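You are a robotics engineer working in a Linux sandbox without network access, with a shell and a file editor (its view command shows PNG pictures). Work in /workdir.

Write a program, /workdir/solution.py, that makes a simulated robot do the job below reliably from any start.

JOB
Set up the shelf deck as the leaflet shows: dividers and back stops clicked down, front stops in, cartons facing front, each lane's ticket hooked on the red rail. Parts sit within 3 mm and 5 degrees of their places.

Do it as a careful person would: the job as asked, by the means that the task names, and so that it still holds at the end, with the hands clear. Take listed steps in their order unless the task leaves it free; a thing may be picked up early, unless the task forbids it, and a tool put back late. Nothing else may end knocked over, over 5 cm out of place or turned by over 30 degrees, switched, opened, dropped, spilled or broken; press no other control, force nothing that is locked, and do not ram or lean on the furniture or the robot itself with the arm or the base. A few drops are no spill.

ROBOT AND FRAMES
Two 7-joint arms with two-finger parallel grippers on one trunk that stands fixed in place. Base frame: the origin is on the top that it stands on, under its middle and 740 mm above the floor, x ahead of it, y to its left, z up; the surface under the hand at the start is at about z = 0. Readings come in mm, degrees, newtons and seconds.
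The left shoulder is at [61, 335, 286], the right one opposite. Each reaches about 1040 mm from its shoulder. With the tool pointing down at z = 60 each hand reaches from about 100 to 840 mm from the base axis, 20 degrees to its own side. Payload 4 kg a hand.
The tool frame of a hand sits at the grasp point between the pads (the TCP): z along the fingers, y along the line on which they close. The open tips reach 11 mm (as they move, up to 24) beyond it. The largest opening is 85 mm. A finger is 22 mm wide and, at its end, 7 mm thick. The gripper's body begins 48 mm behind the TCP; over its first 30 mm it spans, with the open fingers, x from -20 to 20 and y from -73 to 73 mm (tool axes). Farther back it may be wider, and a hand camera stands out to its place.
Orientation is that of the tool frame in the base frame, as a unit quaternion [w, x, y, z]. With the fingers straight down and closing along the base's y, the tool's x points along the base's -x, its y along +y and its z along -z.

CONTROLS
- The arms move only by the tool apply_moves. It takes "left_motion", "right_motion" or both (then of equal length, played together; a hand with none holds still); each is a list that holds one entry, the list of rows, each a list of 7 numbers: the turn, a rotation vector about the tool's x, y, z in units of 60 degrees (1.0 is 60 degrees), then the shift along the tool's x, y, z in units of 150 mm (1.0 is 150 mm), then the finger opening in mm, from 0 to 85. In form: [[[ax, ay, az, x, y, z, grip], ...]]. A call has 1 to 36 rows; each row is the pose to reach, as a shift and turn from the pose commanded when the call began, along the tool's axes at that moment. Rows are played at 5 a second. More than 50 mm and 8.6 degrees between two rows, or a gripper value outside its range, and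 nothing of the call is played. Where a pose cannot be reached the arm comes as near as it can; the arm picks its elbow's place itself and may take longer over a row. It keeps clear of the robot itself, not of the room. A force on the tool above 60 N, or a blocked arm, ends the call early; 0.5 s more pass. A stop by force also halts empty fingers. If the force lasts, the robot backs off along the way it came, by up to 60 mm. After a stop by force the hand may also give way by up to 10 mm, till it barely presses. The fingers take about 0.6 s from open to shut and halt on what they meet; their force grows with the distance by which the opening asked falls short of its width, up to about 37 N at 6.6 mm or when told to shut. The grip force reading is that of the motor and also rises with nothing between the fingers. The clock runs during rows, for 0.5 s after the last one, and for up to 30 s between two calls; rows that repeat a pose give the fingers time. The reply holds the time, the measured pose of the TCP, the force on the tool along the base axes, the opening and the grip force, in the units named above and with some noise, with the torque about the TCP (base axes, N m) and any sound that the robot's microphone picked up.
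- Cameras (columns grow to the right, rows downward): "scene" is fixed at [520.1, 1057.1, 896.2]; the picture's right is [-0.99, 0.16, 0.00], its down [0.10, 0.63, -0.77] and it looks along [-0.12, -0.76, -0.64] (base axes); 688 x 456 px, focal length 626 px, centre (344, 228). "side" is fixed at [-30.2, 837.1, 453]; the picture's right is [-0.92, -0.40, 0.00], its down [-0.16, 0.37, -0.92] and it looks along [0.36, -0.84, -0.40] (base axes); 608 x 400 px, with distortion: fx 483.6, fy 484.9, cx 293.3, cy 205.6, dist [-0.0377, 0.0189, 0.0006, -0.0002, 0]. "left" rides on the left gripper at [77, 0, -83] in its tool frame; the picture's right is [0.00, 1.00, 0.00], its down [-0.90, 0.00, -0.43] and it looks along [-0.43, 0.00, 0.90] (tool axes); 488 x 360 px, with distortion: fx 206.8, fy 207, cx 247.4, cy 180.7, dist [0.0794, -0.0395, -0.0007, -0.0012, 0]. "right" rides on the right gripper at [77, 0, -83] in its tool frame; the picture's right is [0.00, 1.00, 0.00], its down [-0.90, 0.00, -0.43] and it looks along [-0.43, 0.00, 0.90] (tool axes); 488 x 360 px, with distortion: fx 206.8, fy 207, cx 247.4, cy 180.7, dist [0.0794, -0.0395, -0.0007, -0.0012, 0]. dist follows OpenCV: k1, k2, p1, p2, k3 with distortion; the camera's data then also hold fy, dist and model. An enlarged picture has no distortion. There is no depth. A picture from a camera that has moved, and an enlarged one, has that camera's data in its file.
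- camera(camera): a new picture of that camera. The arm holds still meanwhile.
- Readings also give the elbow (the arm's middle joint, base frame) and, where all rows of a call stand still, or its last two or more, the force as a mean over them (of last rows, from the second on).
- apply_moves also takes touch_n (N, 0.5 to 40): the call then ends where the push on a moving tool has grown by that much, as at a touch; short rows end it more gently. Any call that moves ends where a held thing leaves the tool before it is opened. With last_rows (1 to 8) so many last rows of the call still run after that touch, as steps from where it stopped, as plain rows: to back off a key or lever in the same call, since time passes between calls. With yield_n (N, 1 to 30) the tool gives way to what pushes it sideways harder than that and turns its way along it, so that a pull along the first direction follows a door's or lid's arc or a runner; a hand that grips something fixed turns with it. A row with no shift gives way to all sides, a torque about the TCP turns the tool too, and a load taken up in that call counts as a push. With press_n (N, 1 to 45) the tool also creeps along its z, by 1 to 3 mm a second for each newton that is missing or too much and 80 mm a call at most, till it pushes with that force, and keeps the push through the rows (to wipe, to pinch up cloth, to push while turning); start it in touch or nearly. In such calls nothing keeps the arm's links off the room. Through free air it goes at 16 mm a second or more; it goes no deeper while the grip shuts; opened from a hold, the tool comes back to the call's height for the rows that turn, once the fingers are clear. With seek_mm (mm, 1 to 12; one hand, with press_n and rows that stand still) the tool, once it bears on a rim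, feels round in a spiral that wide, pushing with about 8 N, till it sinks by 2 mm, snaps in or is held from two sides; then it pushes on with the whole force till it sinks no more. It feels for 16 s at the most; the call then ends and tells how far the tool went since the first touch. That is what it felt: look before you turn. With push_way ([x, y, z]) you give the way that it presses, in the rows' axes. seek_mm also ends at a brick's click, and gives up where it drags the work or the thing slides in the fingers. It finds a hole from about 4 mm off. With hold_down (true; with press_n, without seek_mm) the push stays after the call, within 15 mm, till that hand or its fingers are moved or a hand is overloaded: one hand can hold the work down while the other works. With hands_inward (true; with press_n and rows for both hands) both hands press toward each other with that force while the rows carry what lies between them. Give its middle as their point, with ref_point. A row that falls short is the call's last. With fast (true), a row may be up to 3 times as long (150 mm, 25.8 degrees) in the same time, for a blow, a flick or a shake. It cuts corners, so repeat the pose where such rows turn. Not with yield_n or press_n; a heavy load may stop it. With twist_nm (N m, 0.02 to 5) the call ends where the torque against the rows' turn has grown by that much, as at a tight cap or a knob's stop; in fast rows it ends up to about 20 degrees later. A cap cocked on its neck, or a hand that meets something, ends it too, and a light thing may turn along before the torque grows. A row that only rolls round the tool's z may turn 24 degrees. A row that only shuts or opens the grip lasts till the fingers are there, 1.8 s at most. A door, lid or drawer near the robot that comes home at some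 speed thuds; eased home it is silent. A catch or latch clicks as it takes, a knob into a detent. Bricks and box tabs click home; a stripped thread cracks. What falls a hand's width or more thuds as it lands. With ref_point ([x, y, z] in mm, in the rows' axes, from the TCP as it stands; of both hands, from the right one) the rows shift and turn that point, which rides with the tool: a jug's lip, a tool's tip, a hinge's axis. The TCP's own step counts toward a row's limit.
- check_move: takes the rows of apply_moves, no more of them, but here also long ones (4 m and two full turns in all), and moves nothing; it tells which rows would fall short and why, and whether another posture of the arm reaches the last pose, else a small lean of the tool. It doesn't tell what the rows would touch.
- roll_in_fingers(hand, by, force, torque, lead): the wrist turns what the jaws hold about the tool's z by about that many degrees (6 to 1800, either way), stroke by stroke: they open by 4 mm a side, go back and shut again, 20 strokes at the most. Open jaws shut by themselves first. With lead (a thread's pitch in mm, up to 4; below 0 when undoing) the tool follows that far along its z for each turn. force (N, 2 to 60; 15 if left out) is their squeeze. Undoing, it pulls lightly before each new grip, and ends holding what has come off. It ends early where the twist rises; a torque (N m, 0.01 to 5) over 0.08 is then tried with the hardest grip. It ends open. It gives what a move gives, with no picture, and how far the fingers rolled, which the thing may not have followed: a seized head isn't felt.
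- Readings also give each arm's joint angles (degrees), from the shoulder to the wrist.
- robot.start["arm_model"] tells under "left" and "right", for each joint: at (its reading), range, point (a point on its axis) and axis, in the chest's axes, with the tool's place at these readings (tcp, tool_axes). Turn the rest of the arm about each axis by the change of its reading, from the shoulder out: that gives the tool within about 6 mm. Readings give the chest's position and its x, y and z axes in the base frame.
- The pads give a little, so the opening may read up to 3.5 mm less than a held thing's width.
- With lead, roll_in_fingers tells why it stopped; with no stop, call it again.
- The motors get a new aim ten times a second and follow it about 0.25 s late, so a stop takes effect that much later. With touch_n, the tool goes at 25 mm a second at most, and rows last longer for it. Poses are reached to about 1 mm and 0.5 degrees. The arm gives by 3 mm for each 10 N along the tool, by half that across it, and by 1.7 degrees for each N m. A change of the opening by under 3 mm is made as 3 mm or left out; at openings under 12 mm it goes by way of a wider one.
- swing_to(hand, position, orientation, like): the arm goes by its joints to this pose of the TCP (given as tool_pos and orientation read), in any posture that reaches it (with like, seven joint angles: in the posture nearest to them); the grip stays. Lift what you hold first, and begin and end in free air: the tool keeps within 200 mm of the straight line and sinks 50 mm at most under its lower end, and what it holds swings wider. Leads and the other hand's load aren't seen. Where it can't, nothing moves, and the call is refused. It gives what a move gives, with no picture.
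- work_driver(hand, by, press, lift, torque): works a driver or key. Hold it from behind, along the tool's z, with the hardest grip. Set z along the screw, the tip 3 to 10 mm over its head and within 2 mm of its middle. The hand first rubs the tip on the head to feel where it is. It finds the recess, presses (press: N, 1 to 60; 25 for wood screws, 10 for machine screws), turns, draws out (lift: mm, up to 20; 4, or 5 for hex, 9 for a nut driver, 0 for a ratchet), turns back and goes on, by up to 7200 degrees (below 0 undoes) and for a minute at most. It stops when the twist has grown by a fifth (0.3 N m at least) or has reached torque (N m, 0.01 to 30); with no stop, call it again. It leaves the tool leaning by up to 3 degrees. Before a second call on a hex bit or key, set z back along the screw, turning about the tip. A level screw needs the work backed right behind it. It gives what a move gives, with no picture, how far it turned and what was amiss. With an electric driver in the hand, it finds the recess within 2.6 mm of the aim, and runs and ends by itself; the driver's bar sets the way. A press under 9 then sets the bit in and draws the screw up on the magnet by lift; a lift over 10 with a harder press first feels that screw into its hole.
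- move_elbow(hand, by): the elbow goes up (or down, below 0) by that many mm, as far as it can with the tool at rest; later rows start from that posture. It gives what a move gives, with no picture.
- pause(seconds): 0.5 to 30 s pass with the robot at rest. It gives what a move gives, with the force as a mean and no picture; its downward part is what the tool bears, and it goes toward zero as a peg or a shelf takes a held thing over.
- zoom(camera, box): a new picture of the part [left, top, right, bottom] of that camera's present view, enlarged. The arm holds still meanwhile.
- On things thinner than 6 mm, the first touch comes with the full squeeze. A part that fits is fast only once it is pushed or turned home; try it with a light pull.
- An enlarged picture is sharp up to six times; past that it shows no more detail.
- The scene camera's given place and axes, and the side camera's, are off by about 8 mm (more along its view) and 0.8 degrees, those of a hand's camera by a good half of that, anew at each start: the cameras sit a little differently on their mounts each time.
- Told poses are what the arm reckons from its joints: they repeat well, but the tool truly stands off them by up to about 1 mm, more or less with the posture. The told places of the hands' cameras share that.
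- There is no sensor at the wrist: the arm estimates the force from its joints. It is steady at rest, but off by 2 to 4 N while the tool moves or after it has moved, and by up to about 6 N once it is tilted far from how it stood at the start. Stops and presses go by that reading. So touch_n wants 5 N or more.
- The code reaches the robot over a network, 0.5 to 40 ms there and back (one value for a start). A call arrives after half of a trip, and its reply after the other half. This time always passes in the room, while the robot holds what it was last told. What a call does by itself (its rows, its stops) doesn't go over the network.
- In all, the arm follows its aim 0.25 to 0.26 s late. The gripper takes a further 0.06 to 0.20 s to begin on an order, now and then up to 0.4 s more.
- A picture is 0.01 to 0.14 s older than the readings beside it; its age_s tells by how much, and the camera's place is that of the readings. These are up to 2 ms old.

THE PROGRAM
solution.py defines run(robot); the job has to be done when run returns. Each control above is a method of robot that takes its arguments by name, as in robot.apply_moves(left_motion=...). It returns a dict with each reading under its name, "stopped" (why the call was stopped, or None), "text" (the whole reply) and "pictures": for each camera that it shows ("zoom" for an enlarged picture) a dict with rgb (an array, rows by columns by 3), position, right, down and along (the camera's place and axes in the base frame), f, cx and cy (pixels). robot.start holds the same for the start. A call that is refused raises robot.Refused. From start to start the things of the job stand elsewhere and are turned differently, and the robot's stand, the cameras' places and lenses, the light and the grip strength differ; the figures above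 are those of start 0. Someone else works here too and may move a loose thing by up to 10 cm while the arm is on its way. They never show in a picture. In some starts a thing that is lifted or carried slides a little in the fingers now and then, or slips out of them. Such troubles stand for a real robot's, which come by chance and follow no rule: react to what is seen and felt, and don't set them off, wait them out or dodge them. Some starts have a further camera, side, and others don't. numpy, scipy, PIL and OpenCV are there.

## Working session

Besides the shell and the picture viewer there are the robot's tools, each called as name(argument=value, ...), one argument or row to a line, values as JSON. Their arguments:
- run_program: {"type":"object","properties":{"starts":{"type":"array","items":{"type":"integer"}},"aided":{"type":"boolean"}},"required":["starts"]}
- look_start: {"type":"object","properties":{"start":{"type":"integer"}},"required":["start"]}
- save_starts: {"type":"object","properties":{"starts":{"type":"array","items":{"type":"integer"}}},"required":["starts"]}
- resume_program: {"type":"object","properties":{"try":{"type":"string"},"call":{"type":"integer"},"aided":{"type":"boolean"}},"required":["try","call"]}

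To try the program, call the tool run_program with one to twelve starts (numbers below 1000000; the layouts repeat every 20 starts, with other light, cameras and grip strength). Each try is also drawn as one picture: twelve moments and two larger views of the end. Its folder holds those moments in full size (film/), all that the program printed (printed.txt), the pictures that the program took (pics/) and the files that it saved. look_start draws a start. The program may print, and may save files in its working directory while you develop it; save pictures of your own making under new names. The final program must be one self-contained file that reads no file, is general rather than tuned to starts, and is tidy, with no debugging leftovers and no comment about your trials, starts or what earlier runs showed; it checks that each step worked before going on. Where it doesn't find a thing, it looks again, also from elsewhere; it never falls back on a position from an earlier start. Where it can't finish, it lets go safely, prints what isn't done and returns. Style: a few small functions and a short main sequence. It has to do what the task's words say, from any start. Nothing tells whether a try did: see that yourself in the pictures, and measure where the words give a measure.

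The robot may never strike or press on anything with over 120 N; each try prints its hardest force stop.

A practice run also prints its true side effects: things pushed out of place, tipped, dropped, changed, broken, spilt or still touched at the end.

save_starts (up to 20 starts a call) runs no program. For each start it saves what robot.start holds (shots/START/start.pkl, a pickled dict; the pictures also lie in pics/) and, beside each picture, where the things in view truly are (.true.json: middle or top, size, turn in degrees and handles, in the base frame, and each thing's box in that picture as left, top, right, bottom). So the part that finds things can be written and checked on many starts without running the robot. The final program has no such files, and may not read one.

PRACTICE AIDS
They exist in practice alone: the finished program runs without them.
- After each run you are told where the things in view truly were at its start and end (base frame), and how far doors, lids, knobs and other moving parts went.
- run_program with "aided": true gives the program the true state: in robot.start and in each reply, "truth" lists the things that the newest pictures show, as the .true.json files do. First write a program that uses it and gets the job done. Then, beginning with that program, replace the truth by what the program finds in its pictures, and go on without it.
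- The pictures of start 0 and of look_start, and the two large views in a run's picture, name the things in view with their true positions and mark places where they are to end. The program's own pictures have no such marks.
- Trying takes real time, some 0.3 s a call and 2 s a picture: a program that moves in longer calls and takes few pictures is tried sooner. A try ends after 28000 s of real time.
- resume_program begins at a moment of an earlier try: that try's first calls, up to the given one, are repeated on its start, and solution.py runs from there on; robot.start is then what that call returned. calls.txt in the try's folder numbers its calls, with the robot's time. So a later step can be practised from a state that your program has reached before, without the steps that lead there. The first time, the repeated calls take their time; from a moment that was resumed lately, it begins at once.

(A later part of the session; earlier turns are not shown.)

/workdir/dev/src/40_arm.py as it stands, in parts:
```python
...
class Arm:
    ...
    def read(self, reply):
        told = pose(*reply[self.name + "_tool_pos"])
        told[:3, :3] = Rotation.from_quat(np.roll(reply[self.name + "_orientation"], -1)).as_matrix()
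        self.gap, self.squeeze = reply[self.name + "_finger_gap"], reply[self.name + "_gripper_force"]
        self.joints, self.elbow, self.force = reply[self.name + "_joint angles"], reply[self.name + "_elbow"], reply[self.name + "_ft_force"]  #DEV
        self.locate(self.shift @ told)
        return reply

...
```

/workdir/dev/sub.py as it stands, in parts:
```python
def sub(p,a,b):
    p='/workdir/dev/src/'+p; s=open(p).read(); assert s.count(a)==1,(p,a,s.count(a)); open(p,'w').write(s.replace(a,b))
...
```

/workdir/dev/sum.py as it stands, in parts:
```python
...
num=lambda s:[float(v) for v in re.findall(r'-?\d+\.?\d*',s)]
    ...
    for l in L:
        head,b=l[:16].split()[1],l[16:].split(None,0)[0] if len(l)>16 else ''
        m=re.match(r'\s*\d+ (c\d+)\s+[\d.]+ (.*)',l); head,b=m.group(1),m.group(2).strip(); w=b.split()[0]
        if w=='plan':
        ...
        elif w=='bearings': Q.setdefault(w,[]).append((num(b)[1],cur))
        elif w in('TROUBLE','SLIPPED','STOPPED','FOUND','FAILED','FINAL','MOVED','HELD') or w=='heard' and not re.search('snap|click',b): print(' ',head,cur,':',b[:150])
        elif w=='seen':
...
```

```bash
cd /workdir; cat dev/src/60_plan* dev/src/70_handle* dev/src/90_main*; cat dev/notes.py; cat dev/build.sh
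```

```text
# ---------------------------------------------------------------- choosing a grasp

PICK_SLACK, PUT_SLACK = 10, 5
Plan = collections.namedtuple("Plan", "part arm grasp final_grasp goal")


def cheapest(options, surcharge):
    """Of (cost, option) pairs, the pair that is cheapest with a surcharge which is dear to work out."""
    best = np.inf, None
    for cost, option in sorted(options, key=lambda pair: pair[0]):
        if cost < best[0] and cost + (extra := surcharge(option)) < best[0]:
            best = cost + extra, option
    return best


def crowding(scene, part, grasp, T, slack):
    """How tight it is for the opened hand round a part at a pose; endless where it would touch something."""
    tool, hand = T @ grasp.pose, hand_shape(grasp.opening(slack))
    floor = min(apply(tool, shape.corners)[:, 2].min() for shape in (hand, hand_shape(round(grasp.width))))
    if floor < 0.4 or gap_between(hand, tool, [(part.shape, T)], 1) < 1:
        return np.inf
    gap = 12.0
    for rise in (0, 30):
        gap = gap_between(hand, raised(tool, rise), scene.bodies(part) + scene.posts, gap)
    return 8 * (1 - gap / 12) ** 2 + 5 * max(0, 3 - gap) + 2 * (floor < 3) if gap > 0.3 else np.inf


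def within_reach(arm, grasps, T):
    """The grasps by which an arm can take a part at a pose, or bring it there, each with its cost."""
    costs = {}
    for grasp in grasps:
        tool = T @ grasp.pose
        lean = np.degrees(np.arccos(np.clip(-tool[2, 2], -1, 1)))
        if lean < 62:
            costs[grasp] = grasp.cost / 2 + (lean / 25) ** 2 + (arm.strain(tool) + arm.strain(raised(tool, 110))) / 2
            costs[grasp] += 8 * sum(np.linalg.norm((T - tool)[:2, 3]) < 40 and offset(T, tool)[1] < 25 for T in arm.mishaps)
    return {grasp: cost for grasp, cost in costs.items() if cost < np.inf}


def meeting(scene, giver, grasp, next_grasp):
    """The cost and the part's pose for passing it from one hand to the other."""
    hands = [(hand_shape(g.opening(2 * PICK_SLACK)), g.pose) for g in (grasp, next_grasp)]
    if gap_between(*hands[0], hands[1:], 14) < 14:
        return np.inf, None
    a, b = grasp.pose[:3, 2], next_grasp.pose[:3, 2]
    level = np.eye(4)
    level[:3, :3] = Rotation.align_vectors([[0, giver.side, 0], [0, 0, -1]], [b - a, a + b + 0.01], [np.inf, 1])[0].as_matrix()
    level[:3, 3] = -level[:3, :3] @ (grasp.pose[:3, 3] + next_grasp.pose[:3, 3]) / 2
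    options = []
    for yaw, pitch, roll in itertools.product((-30, 0, 30), (-50, -25, 0, 25), (-15, 0, 15)):
        T = pose(scene.deck.pose[0, 3] + 40, 0, 270, yaw, pitch, roll) @ level
        strain = giver.strain(T @ grasp.pose) + giver.other.strain(T @ next_grasp.pose)
        options.append((strain + (yaw ** 2 + pitch ** 2 + roll ** 2) / 40 ** 2, T))
    return min(options, key=lambda option: option[0])


def plan(scene, parts, places):
    """Choose a part, an arm, a grasp and one of the (cost, pose) places on the deck; and a change of hands if needed."""
    grasps, goals = parts[0].kind.grasps, [(cost, scene.deck.pose @ place) for cost, place in places]
    holder = next((arm for arm in scene.arms if arm.load), None)
    if holder:
        picks = {(holder.load, holder): {holder.grasp: 0.0}}
    else:
        picks = {(part, arm): within_reach(arm, grasps, part.pose) for part in parts for arm in scene.arms}
    puts = {(k, arm): within_reach(arm, [arm.grasp] if arm.load else grasps, goal)
            for k, (_, goal) in enumerate(goals) for arm in scene.arms}
    at_pick = functools.cache(lambda part, grasp: 0 if holder else crowding(scene, part, grasp, part.pose, PICK_SLACK))
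    at_put = functools.cache(lambda part, grasp, k: crowding(scene, part, grasp, goals[k][1], PUT_SLACK))

    def surcharge(p):
        cost = at_pick(p.part, p.grasp)
        if cost < np.inf:
            cost += at_put(p.part, p.final_grasp, p.goal)
        if cost < np.inf and p.final_grasp is not p.grasp:
            cost += meeting(scene, p.arm, p.grasp, p.final_grasp)[0]
        return cost

    total, best = cheapest([(cost + puts[k, arm][grasp] + goals[k][0], Plan(part, arm, grasp, grasp, k))
                            for (part, arm), costs in picks.items() for grasp, cost in costs.items()
                            for k in range(len(goals)) if grasp in puts[k, arm]], surcharge)
    if total > 22:
        passes = [(18 + cost + later + goals[k][0], Plan(part, arm, grasp, final, k))
                  for (part, arm), costs in picks.items() for grasp, cost in costs.items()
                  for k in range(len(goals)) for final, later in puts[k, arm.other].items()
                  if grasp.pose[:3, 2] @ final.pose[:3, 2] < 0.2 and 18 + cost + later < min(total, 36)]
        total, best = min((total, best), cheapest(passes, surcharge), key=lambda pair: pair[0])
    if not best:
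        raise Failed(f"there is no way to bring the {parts[0].kind.name} to its place")
    note("plan", best.part.kind.name, best.part.colour, best.part.pose, best.arm.name, "total", total, "w", best.grasp.width, "pick", best.part.pose @ best.grasp.pose @ DOWN, "put", goals[best.goal][1] @ best.final_grasp.pose @ DOWN, "HANDOVER" * (best.grasp is not best.final_grasp), "crowd", at_pick(best.part, best.grasp), at_put(best.part, best.final_grasp, best.goal))  #DEV
    return best._replace(goal=places[best.goal][1])
# ---------------------------------------------------------------- handling the parts

def refit(shape, T, guesses, views, *arguments):
    """Fit a shape from where it was, and from the likeliest of the poses to which it may have slid."""
    likeliest = guesses[sum(edge_scores(shape, guesses, view, 2) for view in views).argmax()]
    stayed, slid = (fit(shape, U, views, *arguments) for U in (T, likeliest))
    return slid if slid[1] > stayed[1] + 0.06 else stayed


def take_bearings(scene):
    """Look at the deck, to follow it where it has slid and to take out the arms' own small errors."""
    deck, others = scene.deck, scene.bodies(scene.deck)
    views = [arm.look(deck.corners, 25) for arm in scene.arms if arm.faces(deck.middle)]
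    if not views:
        return
    slides = deck.pose @ spread_over(np.arange(-16, 17, 2), np.arange(-16, 17, 2), range(-5, 6))
    T, quality = refit(DECK, deck.pose, slides, views, (3, 3, 0, 0, 0, 1), 3, others)
    distance, angle = offset(T, deck.pose)
    note("   bearings", len(views), quality, untwist(inverse(deck.pose) @ T)[[0, 1, 5]])  #DEV
    shot("deck", views, [(DECK, T)]) if quality < 0.6 or distance > 1 else None  #DEV
    if quality < 0.35:
        raise Missing(deck)
    if distance > 0.9 or angle > 0.25:
        note("MOVED deck", quality, untwist(inverse(deck.pose) @ T)[[0, 1, 5]])  #DEV
        scene.move_deck(T)
    for view in views:
        T, quality = fit(DECK, deck.pose, [view], (0.5, 0.5, 0.3, 0, 0, 0), 1.5, scene.bodies(deck))
        if quality > 0.6:
            view.arm.correct(deck.pose @ inverse(T))
        note("   anchor", view.arm.name, quality, Edges(DECK, T, view, 1, others).count, T[:3, 3] - deck.pose[:3, 3], view.arm.shift[:3, 3])  #DEV


def watch(scene, arm, part, keep_clear):
    """Bring a free hand's camera to where it sees much of a part, clear of the poses that the other hand will take."""
    points, hindrances = apply(part.pose, part.shape.points), scene.bodies(part) + arm.other.bodies()

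    def sight(T):
        camera = T @ arm.eye
        seen = ~np.any([s.hides(apply(inverse(U), points), apply(inverse(U), camera[:3, 3])) for s, U in hindrances], axis=0)
        q = apply(inverse(camera), points[seen])
        uv = q[:, :2] / np.maximum(q[:, 2:], 1)
        uv = uv[(np.abs(uv) < 0.5).all(1)]
        if len(uv) < 3 or not hands_clear(keep_clear, T, 40):
            return 0
        return cv2.contourArea(cv2.convexHull(uv.astype(np.float32))) * len(uv) / len(points)

    spots = [arm.viewpoint(part.middle, -arm.side * azimuth, 62, distance)
             for azimuth in (80, 100, 120, 140) for distance in (340, 390)]
    options = [(sight(T) / (1 + 0.2 * arm.strain(T)), T) for T in spots if arm.strain(T) < 4]
    present = sight(arm.tool)
    for merit, T in sorted(options, key=lambda option: -option[0])[:4]:
        if present >= 0.55 * merit or gap_between(hand_shape(85), T, scene.bodies(), 25) >= 25 and go(scene, arm, T):
            break


def close_views(scene, part):
    return [arm.look(part.corners, 20) for arm in scene.arms if arm.faces(part.middle)]


def measure_hold(scene, arm):
    """Find how a part really sits between the fingers."""
    part, views = arm.load, close_views(scene, arm.load)
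    pivot = arm.tool @ pose(z=tip_reach(arm.grasp.width) - 10)
    slides = np.array([pivot @ pose(x, 0, z, pitch=turn) for x in range(-12, 13, 2) for z in range(-6, 19, 2)
                       for turn in range(-30, 31, 3)]) @ inverse(pivot) @ part.pose
    T, quality = refit(part.shape, part.pose, slides, views, (3, 0.5, 3, 0.4, 5, 0.3), 2.5, scene.bodies(part), pivot)
    note("  hold", len(views), quality, untwist(inverse(pivot) @ T @ inverse(part.pose) @ pivot))  #DEV
    shot("hold " + part.kind.name, views, [(part.shape, T)])  #DEV
    if quality > 0.3:
        part.pose = T
    if part.kind.prints:
        face_front(scene, part, views)
    arm.grasp = Grasp(inverse(part.pose) @ arm.tool, arm.grasp.width)


def grip(arm, part, grasp):
    """Close on a part, gently if it is soft. The pads bring it into line with themselves."""
    arm.fingers(grasp.width - 2.5 if part.kind.soft else 0)
    if not arm.holds():
        arm.play([arm.tool] * 2)
    note("  grip", arm.gap, arm.squeeze, arm.force)  #DEV
    if not arm.holds() or abs(arm.gap - grasp.width) > 3.5:
        arm.fingers(min(85, max(arm.gap, grasp.width) + PICK_SLACK))
        arm.mishaps.append(arm.tool)
        raise Missing(part)
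    error = untwist(inverse(part.pose @ grasp.pose) @ arm.tool) * [1, 0, 1, 0, 1, 0]
    arm.load, arm.grasp = part, Grasp(grasp.pose @ twist(error), grasp.width)


def release(arm, slack):
    opening, arm.load = arm.grasp.opening(slack), None
    arm.fingers(opening)


def pick(scene, arm, part, grasp):
    """Look at a part once more from above, and take it."""
    arm.grip = 85
    tool = part.pose @ grasp.pose
    travel(scene, arm, scene.overhead([(hand_shape(grasp.opening(PICK_SLACK)), tool)], tool))
    make_room(scene, arm, arm.line(arm.tool, tool))
    view = arm.look(part.corners, 25)
    T, quality = fit(part.shape, part.pose, [view], (3, 3, 0.3, 0.2, 0.2, 3), 3.5, scene.bodies(part), pose(*part.middle))
    note("  seen", quality, T[:3, 3] - part.pose[:3, 3], offset(T, part.pose)[1])  #DEV
    shot("pick " + part.kind.name, [view], [(part.shape, T)])  #DEV
    if quality < 0.35:
        raise Missing(part)
    part.pose = T
    arm.grip, tool = grasp.opening(PICK_SLACK), T @ grasp.pose
    arm.play([raised(tool, arm.tool[2, 3] - tool[2, 3])] * 3 + arm.line(arm.tool, raised(tool, 12), 30))
    arm.move(tool, 6)
    note("  at", untwist(inverse(tool) @ arm.tool))  #DEV
    grip(arm, part, grasp)
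    arm.play(arm.line(arm.tool, raised(arm.tool, 24), 8))


def hand_over(scene, giver, grasp):
    """Pass the part in one hand to the other, which takes it by another grasp."""
    taker, part = giver.other, giver.load
    travel(scene, giver, meeting(scene, giver, giver.grasp, grasp)[1] @ giver.grasp.pose)
    taker.grip = 85
    if not go(scene, taker, part.pose @ grasp.pose @ pose(z=-70)):
        raise Failed(f"the hands cannot meet to pass the {part.kind.name}")
    measure_hold(scene, giver)
    taker.grip, tool = grasp.opening(2 * PICK_SLACK), part.pose @ grasp.pose
    taker.play(taker.line(taker.tool, tool @ pose(z=-70)) * 2 + taker.line(tool @ pose(z=-70), tool, 15))
    note("  taker at", untwist(inverse(tool) @ taker.tool))  #DEV
    grip(taker, part, grasp)
    release(giver, 2 * PICK_SLACK)
    giver.move(giver.tool @ pose(z=-70), 20)
    giver.grip = 85
    park(scene, giver)


def height_over(arm, goal):
    return arm.load.pose[2, 3] - goal[2, 3]


def push_home(arm, goal):
    """Feel for the hole if the held part has landed on its rim, and click the part down."""
    kind = arm.load.kind
    note("  touch", height_over(arm, goal), (arm.load.pose[:3, 3] - goal[:3, 3])[:2], arm.force)  #DEV
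    clicked = False
    if height_over(arm, goal) > 3.5 and not kind.soft:
        clicked = arm.press(12, seek_mm=3)
        note("  SOUGHT", height_over(arm, goal), (arm.load.pose[:3, 3] - goal[:3, 3])[:2], arm.force)  #DEV
        arm.press(2)
    if height_over(arm, goal) > 3.5:
        raise Failed(f"the {kind.name} does not go in")
    if kind.clicks:
        for force in (22, 34, 45):
            clicked = clicked or arm.press(force)
        note("  pressed", clicked, height_over(arm, goal), arm.force)  #DEV
        arm.press(2)
        if not clicked:
            raise Failed(f"the {kind.name} does not click")


def put(scene, arm, place):
    """Line the held part up over its place on the deck, seat it and let go."""
    part, kind = arm.load, arm.load.kind

    def way():
        return [scene.deck.pose @ pose(x, 0, z) @ place @ arm.grasp.pose for x, z in (kind.hover, kind.gate, (0, -1.5))]

    travel(scene, arm, way()[0])
    watch(scene, arm.other, part, way() + [raised(arm.tool, 80)])
    take_bearings(scene)
    measure_hold(scene, arm)
    hover, gate, home = way()
    if offset(arm.tool, hover)[1] > 40 or crowding(scene, part, arm.grasp, scene.deck.pose @ place, PUT_SLACK) == np.inf:
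        raise Failed(f"the {kind.name} sits awkwardly in the hand")
    make_room(scene, arm, [raised(hover, 80), hover, gate, home])
    arm.play(arm.line(arm.tool, hover) + arm.line(hover, gate, 5) + arm.line(gate, home, 4), touch_n=7)
    push_home(arm, scene.deck.pose @ place)
    release(arm, PUT_SLACK)


def sits(scene, part):
    """Look whether a part sits where it should on the deck."""
    take_bearings(scene)
    seat, middle = scene.deck.pose @ part.seat, pose(*part.shape.middle)
    part.pose = seat
    views = close_views(scene, part)
    part.pose, quality = fit(part.shape, seat, views, (2, 2, 2, 2, 2, 2), 3, scene.bodies(part), seat @ middle)
    distance, angle = offset(seat @ middle, part.pose @ middle)
    note("  sits", quality, untwist(inverse(seat) @ part.pose), distance, angle)  #DEV
    shot("sits " + part.kind.name, views, [(part.shape, part.pose)])  #DEV
    if quality < 0.3:
        raise Missing(part)
    return distance < 2.5 and angle < 4.2
# ---------------------------------------------------------------- the job

ATTEMPTS = 7


def steps(lanes):
    """The leaflet's steps in their order: a kind of part, its colour if that matters, and its place on the deck."""
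    outer_first = [(lanes[k], LANES[k]) for k in (0, 2, 1)]
    return ([(DIVIDERS, None, pose(0, y, DECK_TOP)) for y in DIVIDER_LINES]
            + [(BACK_STOPS, None, pose(32, y, DECK_TOP)) for y in LANES]
            + [(FRONT_STOPS, None, pose(-62.1, y, DECK_TOP - 12)) for y in LANES]
            + [(CARTONS, colour, pose(x, y, DECK_TOP)) for x in (-6.7, -42.2) for colour, y in outer_first]
            + [(TICKETS, colour, pose(-84.5, y, DECK_TOP - 10)) for colour, y in outer_first])


def bring(scene, kind, colour, place):
    """One try at bringing a part to its place, from the hand that holds it or from where it stands."""
    parts = [t for t in scene.things if t.kind is kind and t.seat is None and colour in (None, t.colour)]
    places = [(0, place)] + kind.two_sided * [(0, place @ HALF_TURN)] + kind.soft * [(6, raised(place, 14))]
    part, arm, grasp, final_grasp, goal = plan(scene, parts, places)
    if not arm.load:
        pick(scene, arm, part, grasp)
    if final_grasp is not grasp:
        hand_over(scene, arm, final_grasp)
        arm = arm.other
    put(scene, arm, goal)
    part.seat = raised(goal, place[2, 3] - goal[2, 3])
    arm.move(scene.overhead(arm.bodies(), arm.tool), 25)
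    arm.fingers(85)
    if not sits(scene, part):
        part.seat = None
        raise Failed(f"the {kind.name} does not sit right")


def install(scene, kind, colour, place):
    """Bring a part to its place, starting over from wherever it is when something goes wrong."""
    for attempts_left in reversed(range(ATTEMPTS)):
        try:
            while scene.lost:
                find_again(scene, scene.lost[0])
                scene.lost.pop(0)
            if not scene.occupant(kind, place):
                bring(scene, kind, colour, place)
            return
        except Failed as trouble:
            note("TROUBLE", trouble)  #DEV
            if isinstance(trouble, Missing):
                scene.lose(trouble.thing)
            if not attempts_left:
                raise


def run(robot):
    robot = Counted(robot)  #DEV
    scene = Scene(robot)
    try:
        scene.lanes = survey(scene)
        for kind, colour, place in steps(scene.lanes):
            keep(scene)  #DEV
            install(scene, kind, colour, place)
    except Failed as trouble:
        note("FAILED", trouble)  #DEV
        print("Not done:", trouble)
        return
    for arm in scene.arms:
        park(scene, arm)
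import time as _time, pickle as _pickle, warnings as _warnings
_warnings.filterwarnings('ignore', 'Gimbal')
_T0 = _time.time()
_STATE = {"clock": 0.0, "calls": 0}


def xyz(T):
    return np.r_[T[:3, 3], Rotation.from_matrix(T[:3, :3]).as_euler("xyz", degrees=True)[::-1]]


def note(*items):
    def show(v):
        if isinstance(v, np.ndarray) and v.shape == (4, 4):
            v = xyz(v)
        if isinstance(v, (np.ndarray, tuple, list)):
            return "[" + " ".join(show(a) for a in v) + "]"
        return "%.2f" % v if isinstance(v, (float, np.floating)) and abs(v) < 3 else "%.1f" % v if isinstance(v, (float, np.floating)) else str(v)
    with open("log.txt", "a") as f:
        f.write("%4d c%-3d %5.1f " % (_time.time() - _T0, _STATE["calls"], _STATE["clock"]) + " ".join(show(v) for v in items) + "\n")


def shot(name, views, items):
    ims = []
    for view in views:
        im = np.ascontiguousarray((255 * (view.rgb / 255.) ** 0.8).astype(np.uint8))
        for shape, T in items:
            ok = shape.seen_from(apply(inverse(T), view.camera[:3, 3]))
            for u, v in np.rint(view.project(apply(T, shape.points[ok]))).astype(int):
                if 0 <= u < im.shape[1] and 0 <= v < im.shape[0]:
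                    im[v, u] = (255, 255, 0) if shape is not DECK else (255, 0, 255)
        ims.append(cv2.resize(im, (488, 360)))
    cv2.imwrite("s%03d_%s.jpg" % (_STATE["calls"], name.replace(" ", "")), np.hstack(ims)[..., ::-1], [cv2.IMWRITE_JPEG_QUALITY, 92])


class Counted:
    """Counts the calls to the robot."""

    def __init__(self, robot):
        self.robot, self.start, self.Refused = robot, robot.start, robot.Refused

    def __getattr__(self, name):
        def call(**arguments):
            _STATE["calls"] += 1
            reply = getattr(self.robot, name)(**arguments)
            _STATE["clock"] = reply.get("clock", _STATE["clock"])
            if reply.get("heard"):
                note("   heard", reply["heard"])
            if reply.get("stopped") and "as much as was asked" not in reply["stopped"]:
                note("   STOPPED", reply["stopped"][:300])
            if name == "check_move" and "fall short" in reply["text"]:
                note("   check:", reply["text"][:260])
            return reply
        return call


def keep(scene):
    """Saves what a resumed run needs."""
    state = dict(mounts=[a.mount for a in scene.arms], lens=[a.lens for a in scene.arms], eyes=[a.eye for a in scene.arms], shoulders=[a.shoulder for a in scene.arms],
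                 shifts=[a.shift for a in scene.arms], things=[(t.kind.name, t.colour, t.pose, t.seat) for t in scene.things], lanes=getattr(scene, "lanes", None))
    _pickle.dump(state, open("state%03d.pkl" % _STATE["calls"], "wb"))
#!/bin/sh
# build.sh [final] [extra.py ...]: concatenates the program's parts into solution.py; "final" drops the lines marked #DEV
cd /workdir
python3 - "$@" <<'PY'
import glob, sys
args = sys.argv[1:]
final = args[:1] == ["final"]
files = sorted(glob.glob("dev/src/*.py")) + ([] if final else ["dev/notes.py"]) + args[final:]
text = "\n\n\n".join(open(f).read().strip("\n") for f in files) + "\n"
if final:
    text = "".join(line for line in text.splitlines(True) if "#DEV" not in line)
compile(text, "solution.py", "exec")
open("solution.py", "w").write(text)
print(len(text.splitlines()), "lines")
PY
```

```bash
cd /workdir; python3 - <<'E'
import sys; sys.path.insert(0,'dev')
from sub import *
sub('dev/sum.py',"""        head,b=l[:16].split()[1],l[16:].split(None,0)[0] if len(l)>16 else ''
        m=re.match(r'\\s*\\d+ (c\\d+)\\s+[\\d.]+ (.*)',l); head""","""        m=re.match(r'\\s*\\d+ (c\\d+)\\s+[\\d.]+ (.*)',l)
        if not m: continue
        head""")
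E
cat dev/sub.py; sed -i 's/" ".join(show(v) for v in items) + "\\n"/" ".join(show(v) for v in items).replace("\\n", " | ") + "\\n"/' dev/notes.py; python3 dev/sum.py 016 | cut -c1-190
```

```text
def sub(p,a,b):
    p='/workdir/dev/src/'+p; s=open(p).read(); assert s.count(a)==1,(p,a,s.count(a)); open(p,'w').write(s.replace(a,b))
def block(p,start,end,new):
    """replace from the line starting with `start` up to (not including) the text `end` (None: end of file)"""
    p='/workdir/dev/src/'+p; s=open(p).read(); assert s.count(start)==1,(p,start,s.count(start)); i=s.index(start)
    j=len(s) if end is None else s.index(end,i+len(start)); open(p,'w').write(s[:i]+new+s[j:])
== 016_start10 1123 c600 740.5 F
  c252 plan back stop left 20 HANDOVER
  c363 plan front stop right 23 
  c426 carton blue : MOVED deck 0.92 [-0.10 -0.94 0.02]
  c449 carton green : MOVED deck 0.83 [0.25 1.12 -0.03]
  c588 ticket green : TROUBLE the left arm finds no way
  c590 ticket green : TROUBLE the left arm finds no way
  c590 plan ticket green left 25 
  c592 ticket green : TROUBLE the left arm finds no way
  c592 plan ticket green left 33 
  c594 ticket green : TROUBLE the left arm finds no way
  c594 plan ticket green left 41 
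  c596 ticket green : TROUBLE the left arm finds no way
  c596 plan ticket green left 49 
  c598 ticket green : TROUBLE the left arm finds no way
  c598 plan ticket green left 57 
  c600 ticket green : TROUBLE the left arm finds no way
  c600 ticket green : FAILED the left arm finds no way
   seen 0.72(divider) bearings 0.73(front stop) hold 0.63(divider) sits 0.65(divider) seeks 2 refusals 12 worst (1.24, 1.0)
== 016_start11 1183 c629 787.7  
  c245 plan back stop left 20 HANDOVER
  c282 back stop : MOVED deck 0.70 [0.35 1.11 0.05]
  c339 front stop : MOVED deck 0.74 [-0.25 -1.35 -0.01]
  c359 front stop : TROUBLE the left arm finds no way
  c448 carton green : MOVED deck 0.98 [0.22 -1.11 -0.15]
  c471 carton pink : MOVED deck 0.90 [-0.26 1.04 0.08]
  c584 ticket blue : MOVED deck 0.86 [-1.37 -0.43 0.13]
   seen 0.66(divider) bearings 0.64(carton pink) hold 0.64(divider) sits 0.58(front stop) seeks 2 refusals 26 worst (1.65, 1.32)
== 016_start12  779 c428 508.8 F
  c101 divider : MOVED deck 0.73 [-1.33 0.45 0.24]
  c106 divider : TROUBLE the divider does not go in
  c282 back stop : heard thud
  c282 back stop : STOPPED stopped in row 11 (left hand): the held thing left the tool; the commanded pose is now the measured one
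  c282 back stop : SLIPPED [438.0 244.6 205.2 -102.5 10.2 -179.9] 0.00 30.8
  c282 back stop : TROUBLE a back stop is not where it was
  c297 back stop : FOUND AGAIN back stop [554.4 289.9 54.0 0.00 -90.0 -26.6]
  c297 plan back stop left 21 HANDOVER
  c301 back stop seen 0.53 [-0.12 0.23 0.03] 2.00
  c306 back stop : TROUBLE a back stop is not where it was
  c321 back stop : FOUND AGAIN back stop [560.4 283.5 23.5 -26.7 59.7 180.0]
  c321 plan back stop left 24 HANDOVER
  c325 back stop seen 0.35 [0.10 0.86 -0.00] 1.02
  c325 back stop : TROUBLE a back stop is not where it was
  c340 back stop : FOUND AGAIN back stop [560.5 283.5 23.5 -25.8 59.7 180.0]
  c340 plan back stop left 24 HANDOVER
  c344 back stop seen 0.33 [-0.04 0.84 -0.00] 0.18
  c344 back stop : TROUBLE a back stop is not where it was
  c359 back stop : FOUND AGAIN back stop [559.9 282.8 23.5 -27.0 59.7 180.0]
  c359 plan back stop left 24 HANDOVER
  c363 back stop seen 0.31 [-0.70 0.46 0.00] 0.48
  c363 back stop : TROUBLE a back stop is not where it was
  c378 back stop : FOUND AGAIN back stop [560.4 283.5 23.5 -26.2 59.7 180.0]
  c378 plan back stop left 24 HANDOVER
  c382 back stop seen 0.32 [-0.74 0.52 0.00] 0.19
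  c382 back stop : TROUBLE a back stop is not where it was
  c424 back stop : FOUND AGAIN back stop [559.5 282.7 23.5 -29.2 59.7 180.0]
  c424 plan back stop left 24 HANDOVER
  c428 back stop seen 0.34 [-0.16 0.47 0.00] 1.55
  c428 back stop : TROUBLE a back stop is not where it was
  c428 back stop : FAILED a back stop is not where it was
   seen 0.31(back stop) bearings 0.65(divider) hold 0.58(divider) sits 0.62(divider) seeks 1 refusals 24 worst (0.75, 0.79)
== 016_start17  695 c344 414.1 F
  c300 front stop : TROUBLE the left arm finds no way
  c332 front stop : TROUBLE the left arm finds no way
  c334 front stop : TROUBLE the left arm finds no way
  c336 front stop : TROUBLE the left arm finds no way
  c338 front stop : TROUBLE the left arm finds no way
  c338 plan front stop left 22 
  c340 front stop : TROUBLE the left arm finds no way
  c340 plan front stop left 25 
  c342 front stop : TROUBLE the left arm finds no way
  c342 plan front stop left 30 
  c344 front stop : TROUBLE the left arm finds no way
  c344 front stop : FAILED the left arm finds no way
   seen 0.78(front stop) bearings 0.82(front stop) hold 0.69(divider) sits 0.71(divider) seeks 0 refusals 3 worst (1.12, 0.69)
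== 016_start2 1030 c573 660.8  
  c365 carton pink : MOVED deck 0.75 [0.16 0.22 -0.32]
  c388 carton blue : MOVED deck 0.90 [0.16 0.11 0.35]
  c433 carton pink hold [0.98, -1.4, -0.14, 3.9, 0.01, 0.52, -0.0]
   seen 0.77(divider) bearings 0.74(front stop) hold 0.68(divider) sits 0.72(divider) seeks 0 refusals 0 worst (1.38, 0.99)
== 016_start3 1083 c631 654.1 F
  c389 carton blue : MOVED deck 0.86 [0.22 -0.01 0.25]
  c397 carton blue : MOVED deck 0.88 [-0.27 0.06 -0.25]
  c435 carton pink hold [0.95, -0.56, -0.06, 7.3, 0.02, 0.1, -0.03]
  c505 ticket pink : MOVED deck 0.90 [1.45 -0.16 0.07]
  c507 ticket pink hold [0.69, 1.43, 0.32, -2.63, -0.06, 1.62, 0.09]
  c565 ticket green : HELD clock: 644.2
  File "<stdin>", line 3, in <module>
  File "/workdir/dev/sub.py", line 2, in sub
    p='/workdir/dev/src/'+p; s=open(p).read(); assert s.count(a)==1,(p,a,s.count(a)); open(p,'w').write(s.replace(a,b))
                               ~~~~^^^
FileNotFoundError: [Errno 2] No such file or directory: '/workdir/dev/src/dev/sum.py'
Traceback (most recent call last):
  File "/workdir/dev/sum.py", line 11, in <module>
    m=re.match(r'\s*\d+ (c\d+)\s+[\d.]+ (.*)',l); head,b=m.group(1),m.group(2).strip(); w=b.split()[0]
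                                                         ^^^^^^^
AttributeError: 'NoneType' object has no attribute 'group'
```

```bash
cd /workdir; python3 - <<'E'
p='dev/sum.py'; s=open(p).read()
a=s.index("        head,b=l[:16]"); b=s.index("head,b=m.group(1)")
s=s[:a]+"        m=re.match(r'\\s*\\d+ (c\\d+)\\s+[\\d.]+ (.*)',l)\n        if not m: continue\n        "+s[b:]
s=s.replace("elif w in('TROUBLE','SLIPPED','STOPPED','FOUND','FAILED','FINAL','MOVED','HELD')","elif w=='MOVED' and max(map(abs,num(b)[1:3]))<2 and abs(num(b)[3])<.6: pass\n        elif w in('TROUBLE','SLIPPED','STOPPED','FOUND','FAILED','FINAL','MOVED','HELD')")
open(p,'w').write(s)
E
python3 dev/sum.py 016_start3 016_start4 016_start5 016_start6 016_start7 016_start8 016_start9 | cut -c1-170; grep -n -A14 "c565" runs/016_start3/log.txt | cut -c1-250 | head -40
```

```text
== 016_start3 1083 c631 654.1 F
  c435 carton pink hold [0.95, -0.56, -0.06, 7.3, 0.02, 0.1, -0.03]
  c507 ticket pink hold [0.69, 1.43, 0.32, -2.63, -0.06, 1.62, 0.09]
  c565 ticket green : HELD clock: 644.2
  c565 ticket green : TROUBLE the left arm was held up
  c576 ticket green : HELD clock: 645.9
  c576 ticket green : TROUBLE the left arm was held up
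  c587 ticket green : HELD clock: 647.5
  c587 ticket green : TROUBLE the left arm was held up
  c598 ticket green : HELD clock: 649.2
  c598 ticket green : TROUBLE the left arm was held up
  c609 ticket green : HELD clock: 650.8
  c609 ticket green : TROUBLE the left arm was held up
  c620 ticket green : HELD clock: 652.5
  c620 ticket green : TROUBLE the left arm was held up
  c631 ticket green : HELD clock: 654.1
  c631 ticket green : TROUBLE the left arm was held up
  c631 ticket green : FAILED the left arm was held up
   seen 0.69(divider) bearings 0.75(back stop) hold 0.64(divider) sits 0.65(divider) seeks 1 refusals 66 worst (1.83, 1.14)
== 016_start4 1183 c681 788.5  
  c123 divider seen 0.48 [0.43 -0.43 0.03] 0.15
  c138 divider hold [0.65, 0.6, -0.12, 4.0, -0.11, -0.24, -0.14]
  c183 divider seen 0.49 [0.41 -0.02 0.04] 0.43
  c245 back stop : STOPPED stopped in row 4 (left hand): the held thing left the tool; the commanded pose is now the measured one
  c245 back stop : SLIPPED [555.6 377.3 185.5 -103.7 10.2 180.0] 0.00 32.5
  c245 back stop : TROUBLE a back stop is not where it was
  c260 back stop : FOUND AGAIN back stop [576.1 375.2 0.00 -14.6 0.00 0.00]
  c300 plan back stop left 20 HANDOVER
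  c530 carton blue : STOPPED stopped in row 5 (right hand): the held thing left the tool; the commanded pose is now the measured one
  c530 carton blue : SLIPPED [409.5 -205.9 126.0 4.0 -0.11 180.0] 53.3 0.00
  c530 carton blue : TROUBLE a carton is not where it was
  c545 carton blue : FOUND AGAIN carton [410.1 -204.7 100.0 -175.7 0.00 -180.0]
   seen 0.48(divider) bearings 0.69(front stop) hold 0.59(divider) sits 0.61(divider) seeks 0 refusals 23 worst (1.2, 0.93)
== 016_start5  702 c381 378.4 F
  c381 front stop : TROUBLE there is no way to bring the front stop to its place
  c381 front stop : TROUBLE there is no way to bring the front stop to its place
  c381 front stop : TROUBLE there is no way to bring the front stop to its place
  c381 front stop : TROUBLE there is no way to bring the front stop to its place
  c381 front stop : TROUBLE there is no way to bring the front stop to its place
  c381 front stop : TROUBLE there is no way to bring the front stop to its place
  c381 front stop : TROUBLE there is no way to bring the front stop to its place
  c381 front stop : FAILED there is no way to bring the front stop to its place
   seen 0.71(front stop) bearings 0.74(front stop) hold 0.65(divider) sits 0.66(divider) seeks 2 refusals 76 worst (1.43, 0.5)
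== 016_start6  669 c317 384.1 F
  c317 front stop : TROUBLE there is no way to bring the front stop to its place
  c317 front stop : TROUBLE there is no way to bring the front stop to its place
  c317 front stop : TROUBLE there is no way to bring the front stop to its place
  c317 front stop : TROUBLE there is no way to bring the front stop to its place
  c317 front stop : TROUBLE there is no way to bring the front stop to its place
  c317 front stop : TROUBLE there is no way to bring the front stop to its place
  c317 front stop : TROUBLE there is no way to bring the front stop to its place
  c317 front stop : FAILED there is no way to bring the front stop to its place
   seen 0.74(divider) bearings 0.67(front stop) hold 0.64(divider) sits 0.64(front stop) seeks 0 refusals 3 worst (0.8, 0.49)
== 016_start7 1083 c606 703.4  
  c210 back stop hold [0.96, 3.3, 0.22, 19.9, 0.05, 0.24, -0.1]
  c407 carton green : STOPPED stopped in row 4 (left hand): the held thing left the tool; the commanded pose is now the measured one
  c407 carton green : SLIPPED [376.1 0.35 218.7 -76.6 -0.07 179.9] 30.9 0.10
  c407 carton green : TROUBLE a carton is not where it was
  c422 carton green : FOUND AGAIN carton [374.2 4.7 0.00 -167.8 0.00 0.00]
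  c453 carton pink hold [0.97, -4.5, 0.05, 15.9, 0.07, 0.19, -0.01]
  c510 ticket pink : TROUBLE the right arm does not get there
   seen 0.55(front stop) bearings 0.81(front stop) hold 0.70(divider) sits 0.71(divider) seeks 0 refusals 17 worst (1.63, 1.14)
== 016_start8  449 c218 245.2 F
  c200 divider : STOPPED stopped in row 4 (right hand): the held thing left the tool; the commanded pose is now the measured one
  c200 divider : SLIPPED [202.7 232.9 173.0 18.9 0.00 180.0] 0.00 28.7
  c200 divider : TROUBLE a divider is not where it was
  c218 divider : FOUND AGAIN divider [205.4 239.7 8.0 -155.1 0.00 97.0]
  c218 divider : TROUBLE there is no way to bring the divider to its place
  c218 divider : TROUBLE there is no way to bring the divider to its place
  c218 divider : TROUBLE there is no way to bring the divider to its place
  c218 divider : TROUBLE there is no way to bring the divider to its place
  c218 divider : TROUBLE there is no way to bring the divider to its place
  c218 divider : TROUBLE there is no way to bring the divider to its place
  c218 divider : FAILED there is no way to bring the divider to its place
   seen 0.71(divider) bearings 0.82(divider) hold 0.51(divider) sits 0.64(divider) seeks 0 refusals 39 worst (1.12, 1.98)
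== 016_start9 1168 c636 697.5  
  c138 divider seen 0.53 [0.25 -0.47 0.03] 0.18
  c353 front stop : TROUBLE the front stop does not go in
  c553 ticket pink : TROUBLE the ticket does not go in
   seen 0.53(divider) bearings 0.65(front stop) hold 0.62(divider) sits 0.68(divider) seeks 2 refusals 87 worst (1.52, 0.95)
413:1061 c565 644.2   HELD clock: 644.2
414-left_tool_pos: [103.3, -202.5, 186.4]
415-left_orientation: [0.09, -0.049, 0.995, 0.004]
416-left_ft_force: [-1.5, -1.0, -0.3]
417-left_torque: [0.0, -0.16, -0.17]
418-left_finger_gap: 48.0
419-left_gripper_force: 41.2
420-left_joint angles: [60.8, 53.2, -65.8, 76.6, 55.8, 86.4, 48.2]
421-left_elbow: [230.9, 44.2, 543.0]
422-left hand out of reach, approached as far as the arm can: row 3 (row 3: the arm would meet t
423:1061 c565 644.2 TROUBLE the left arm was held up
424:1061 c565 644.2 plan ticket green [114.5 -200.5 137.9 5.6 -0.00 -0.05] left total 4.3 w 48 pick [103.0 -201.6 187.1 5.6 -10.3 -0.05] put [209.2 70.5 73.2 0.18 -10.3 0.02]  crowd 0 3.6
425-1061 c566 644.2    check: left hand would fall short: row 1, 2 (row 1: the arm would meet the other arm; short by 17.0 mm and 0.0 degrees; another posture of the arm reaches the last pose)
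426-1061 c567 644.2    check: left hand would fall short: row 1, 2, 3, 4 (row 1: the arm would meet the other arm; short by 26.0 mm and 0.0 degrees; another posture of the arm reaches the last pose)
427-1061 c568 644.2    check: left hand would fall short: row 1, 2, 3 (row 1: the arm would meet the other arm; short by 24.0 mm and 0.0 degrees; another posture of the arm reaches the last pose)
428-1062 c569 645.0   parked right [-1.30 -3.1 12.5 105.2 0.40 77.7 13.5]
429-1062 c570 645.0    check: left hand would fall short: row 1, 2 (row 1: the arm would meet the other arm; short by 17.0 mm and 0.0 degrees; another posture of the arm reaches the last pose)
430-1062 c571 645.0    check: left hand would fall short: row 1, 2, 3, 4 (row 1: the arm would meet the other arm; short by 26.0 mm and 0.0 degrees; another posture of the arm reaches the last pose)
431-1063 c572 645.0    check: left hand would fall short: row 1, 2, 3 (row 1: the arm would meet the other arm; short by 24.0 mm and 0.0 degrees; another posture of the arm reaches the last pose)
432-1063 c573 645.0    check: left hand would fall short: row 1, 2 (row 1: the arm would meet the other arm; short by 20.0 mm and 0.0 degrees; another posture of the arm reaches the last pose)
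433-1063 c574 645.0    check: left hand would fall short: row 1, 2, 3, 4 (row 1: the arm would meet the other arm; short by 27.0 mm and 0.0 degrees; another posture of the arm reaches the last pose)
434-1063 c575 645.0    check: left hand would fall short: row 1, 2, 3 (row 1: the arm would meet the other arm; short by 25.0 mm and 0.0 degrees; another posture of the arm reaches the last pose)
435-1064 c576 645.9   HELD clock: 645.9
436-left_tool_pos: [103.3, -202.5, 186.4]
437-left_orientation: [0.09, -0.049, 0.995, 0.004]
438-left_ft_force: [-1.5, -1.1, -0.2]
```

```bash
cd /workdir; ls shots | tr '\n' ' '; ls shots/3 shots/3/pics; python3 dev/mont.py view/a.png 3 shots/3/pics/*scene.png shots/10/pics/*scene.png shots/17/pics/*scene.png shots/5/pics/*scene.png shots/6/pics/*scene.png shots/12/pics/*scene.png; cat dev/mont.py
```

```text
0 1 10 11 12 13 14 15 16 17 18 19 2 3 4 5 6 7 8 9 shots/3:
pics
start.pkl

shots/3/pics:
000_left.json
000_left.png
000_left.true.json
000_right.json
000_right.png
000_right.true.json
000_scene.json
000_scene.png
000_scene.true.json
000_side.json
000_side.png
000_side.true.json
import sys
from PIL import Image
# usage: mont.py out cols [rot180] files...
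out, cols = sys.argv[1], int(sys.argv[2])
files = sys.argv[3:]
rot = False; sc = 1
while files[0].startswith('-'):
    if files[0] == '-r': rot = True
    if files[0].startswith('-s'): sc = float(files[0][2:])
    files = files[1:]
ims = [Image.open(f).convert('RGB') for f in files]
if rot: ims = [i.rotate(180) for i in ims]
if sc != 1: ims = [i.resize((int(i.width*sc), int(i.height*sc)), Image.LANCZOS) for i in ims]
w = max(i.width for i in ims); h = max(i.height for i in ims)
W = Image.new('RGB', (w*cols, h*((len(ims)+cols-1)//cols)))
for k, i in enumerate(ims): W.paste(i, ((k % cols)*w, (k//cols)*h))
W.save(out)
```

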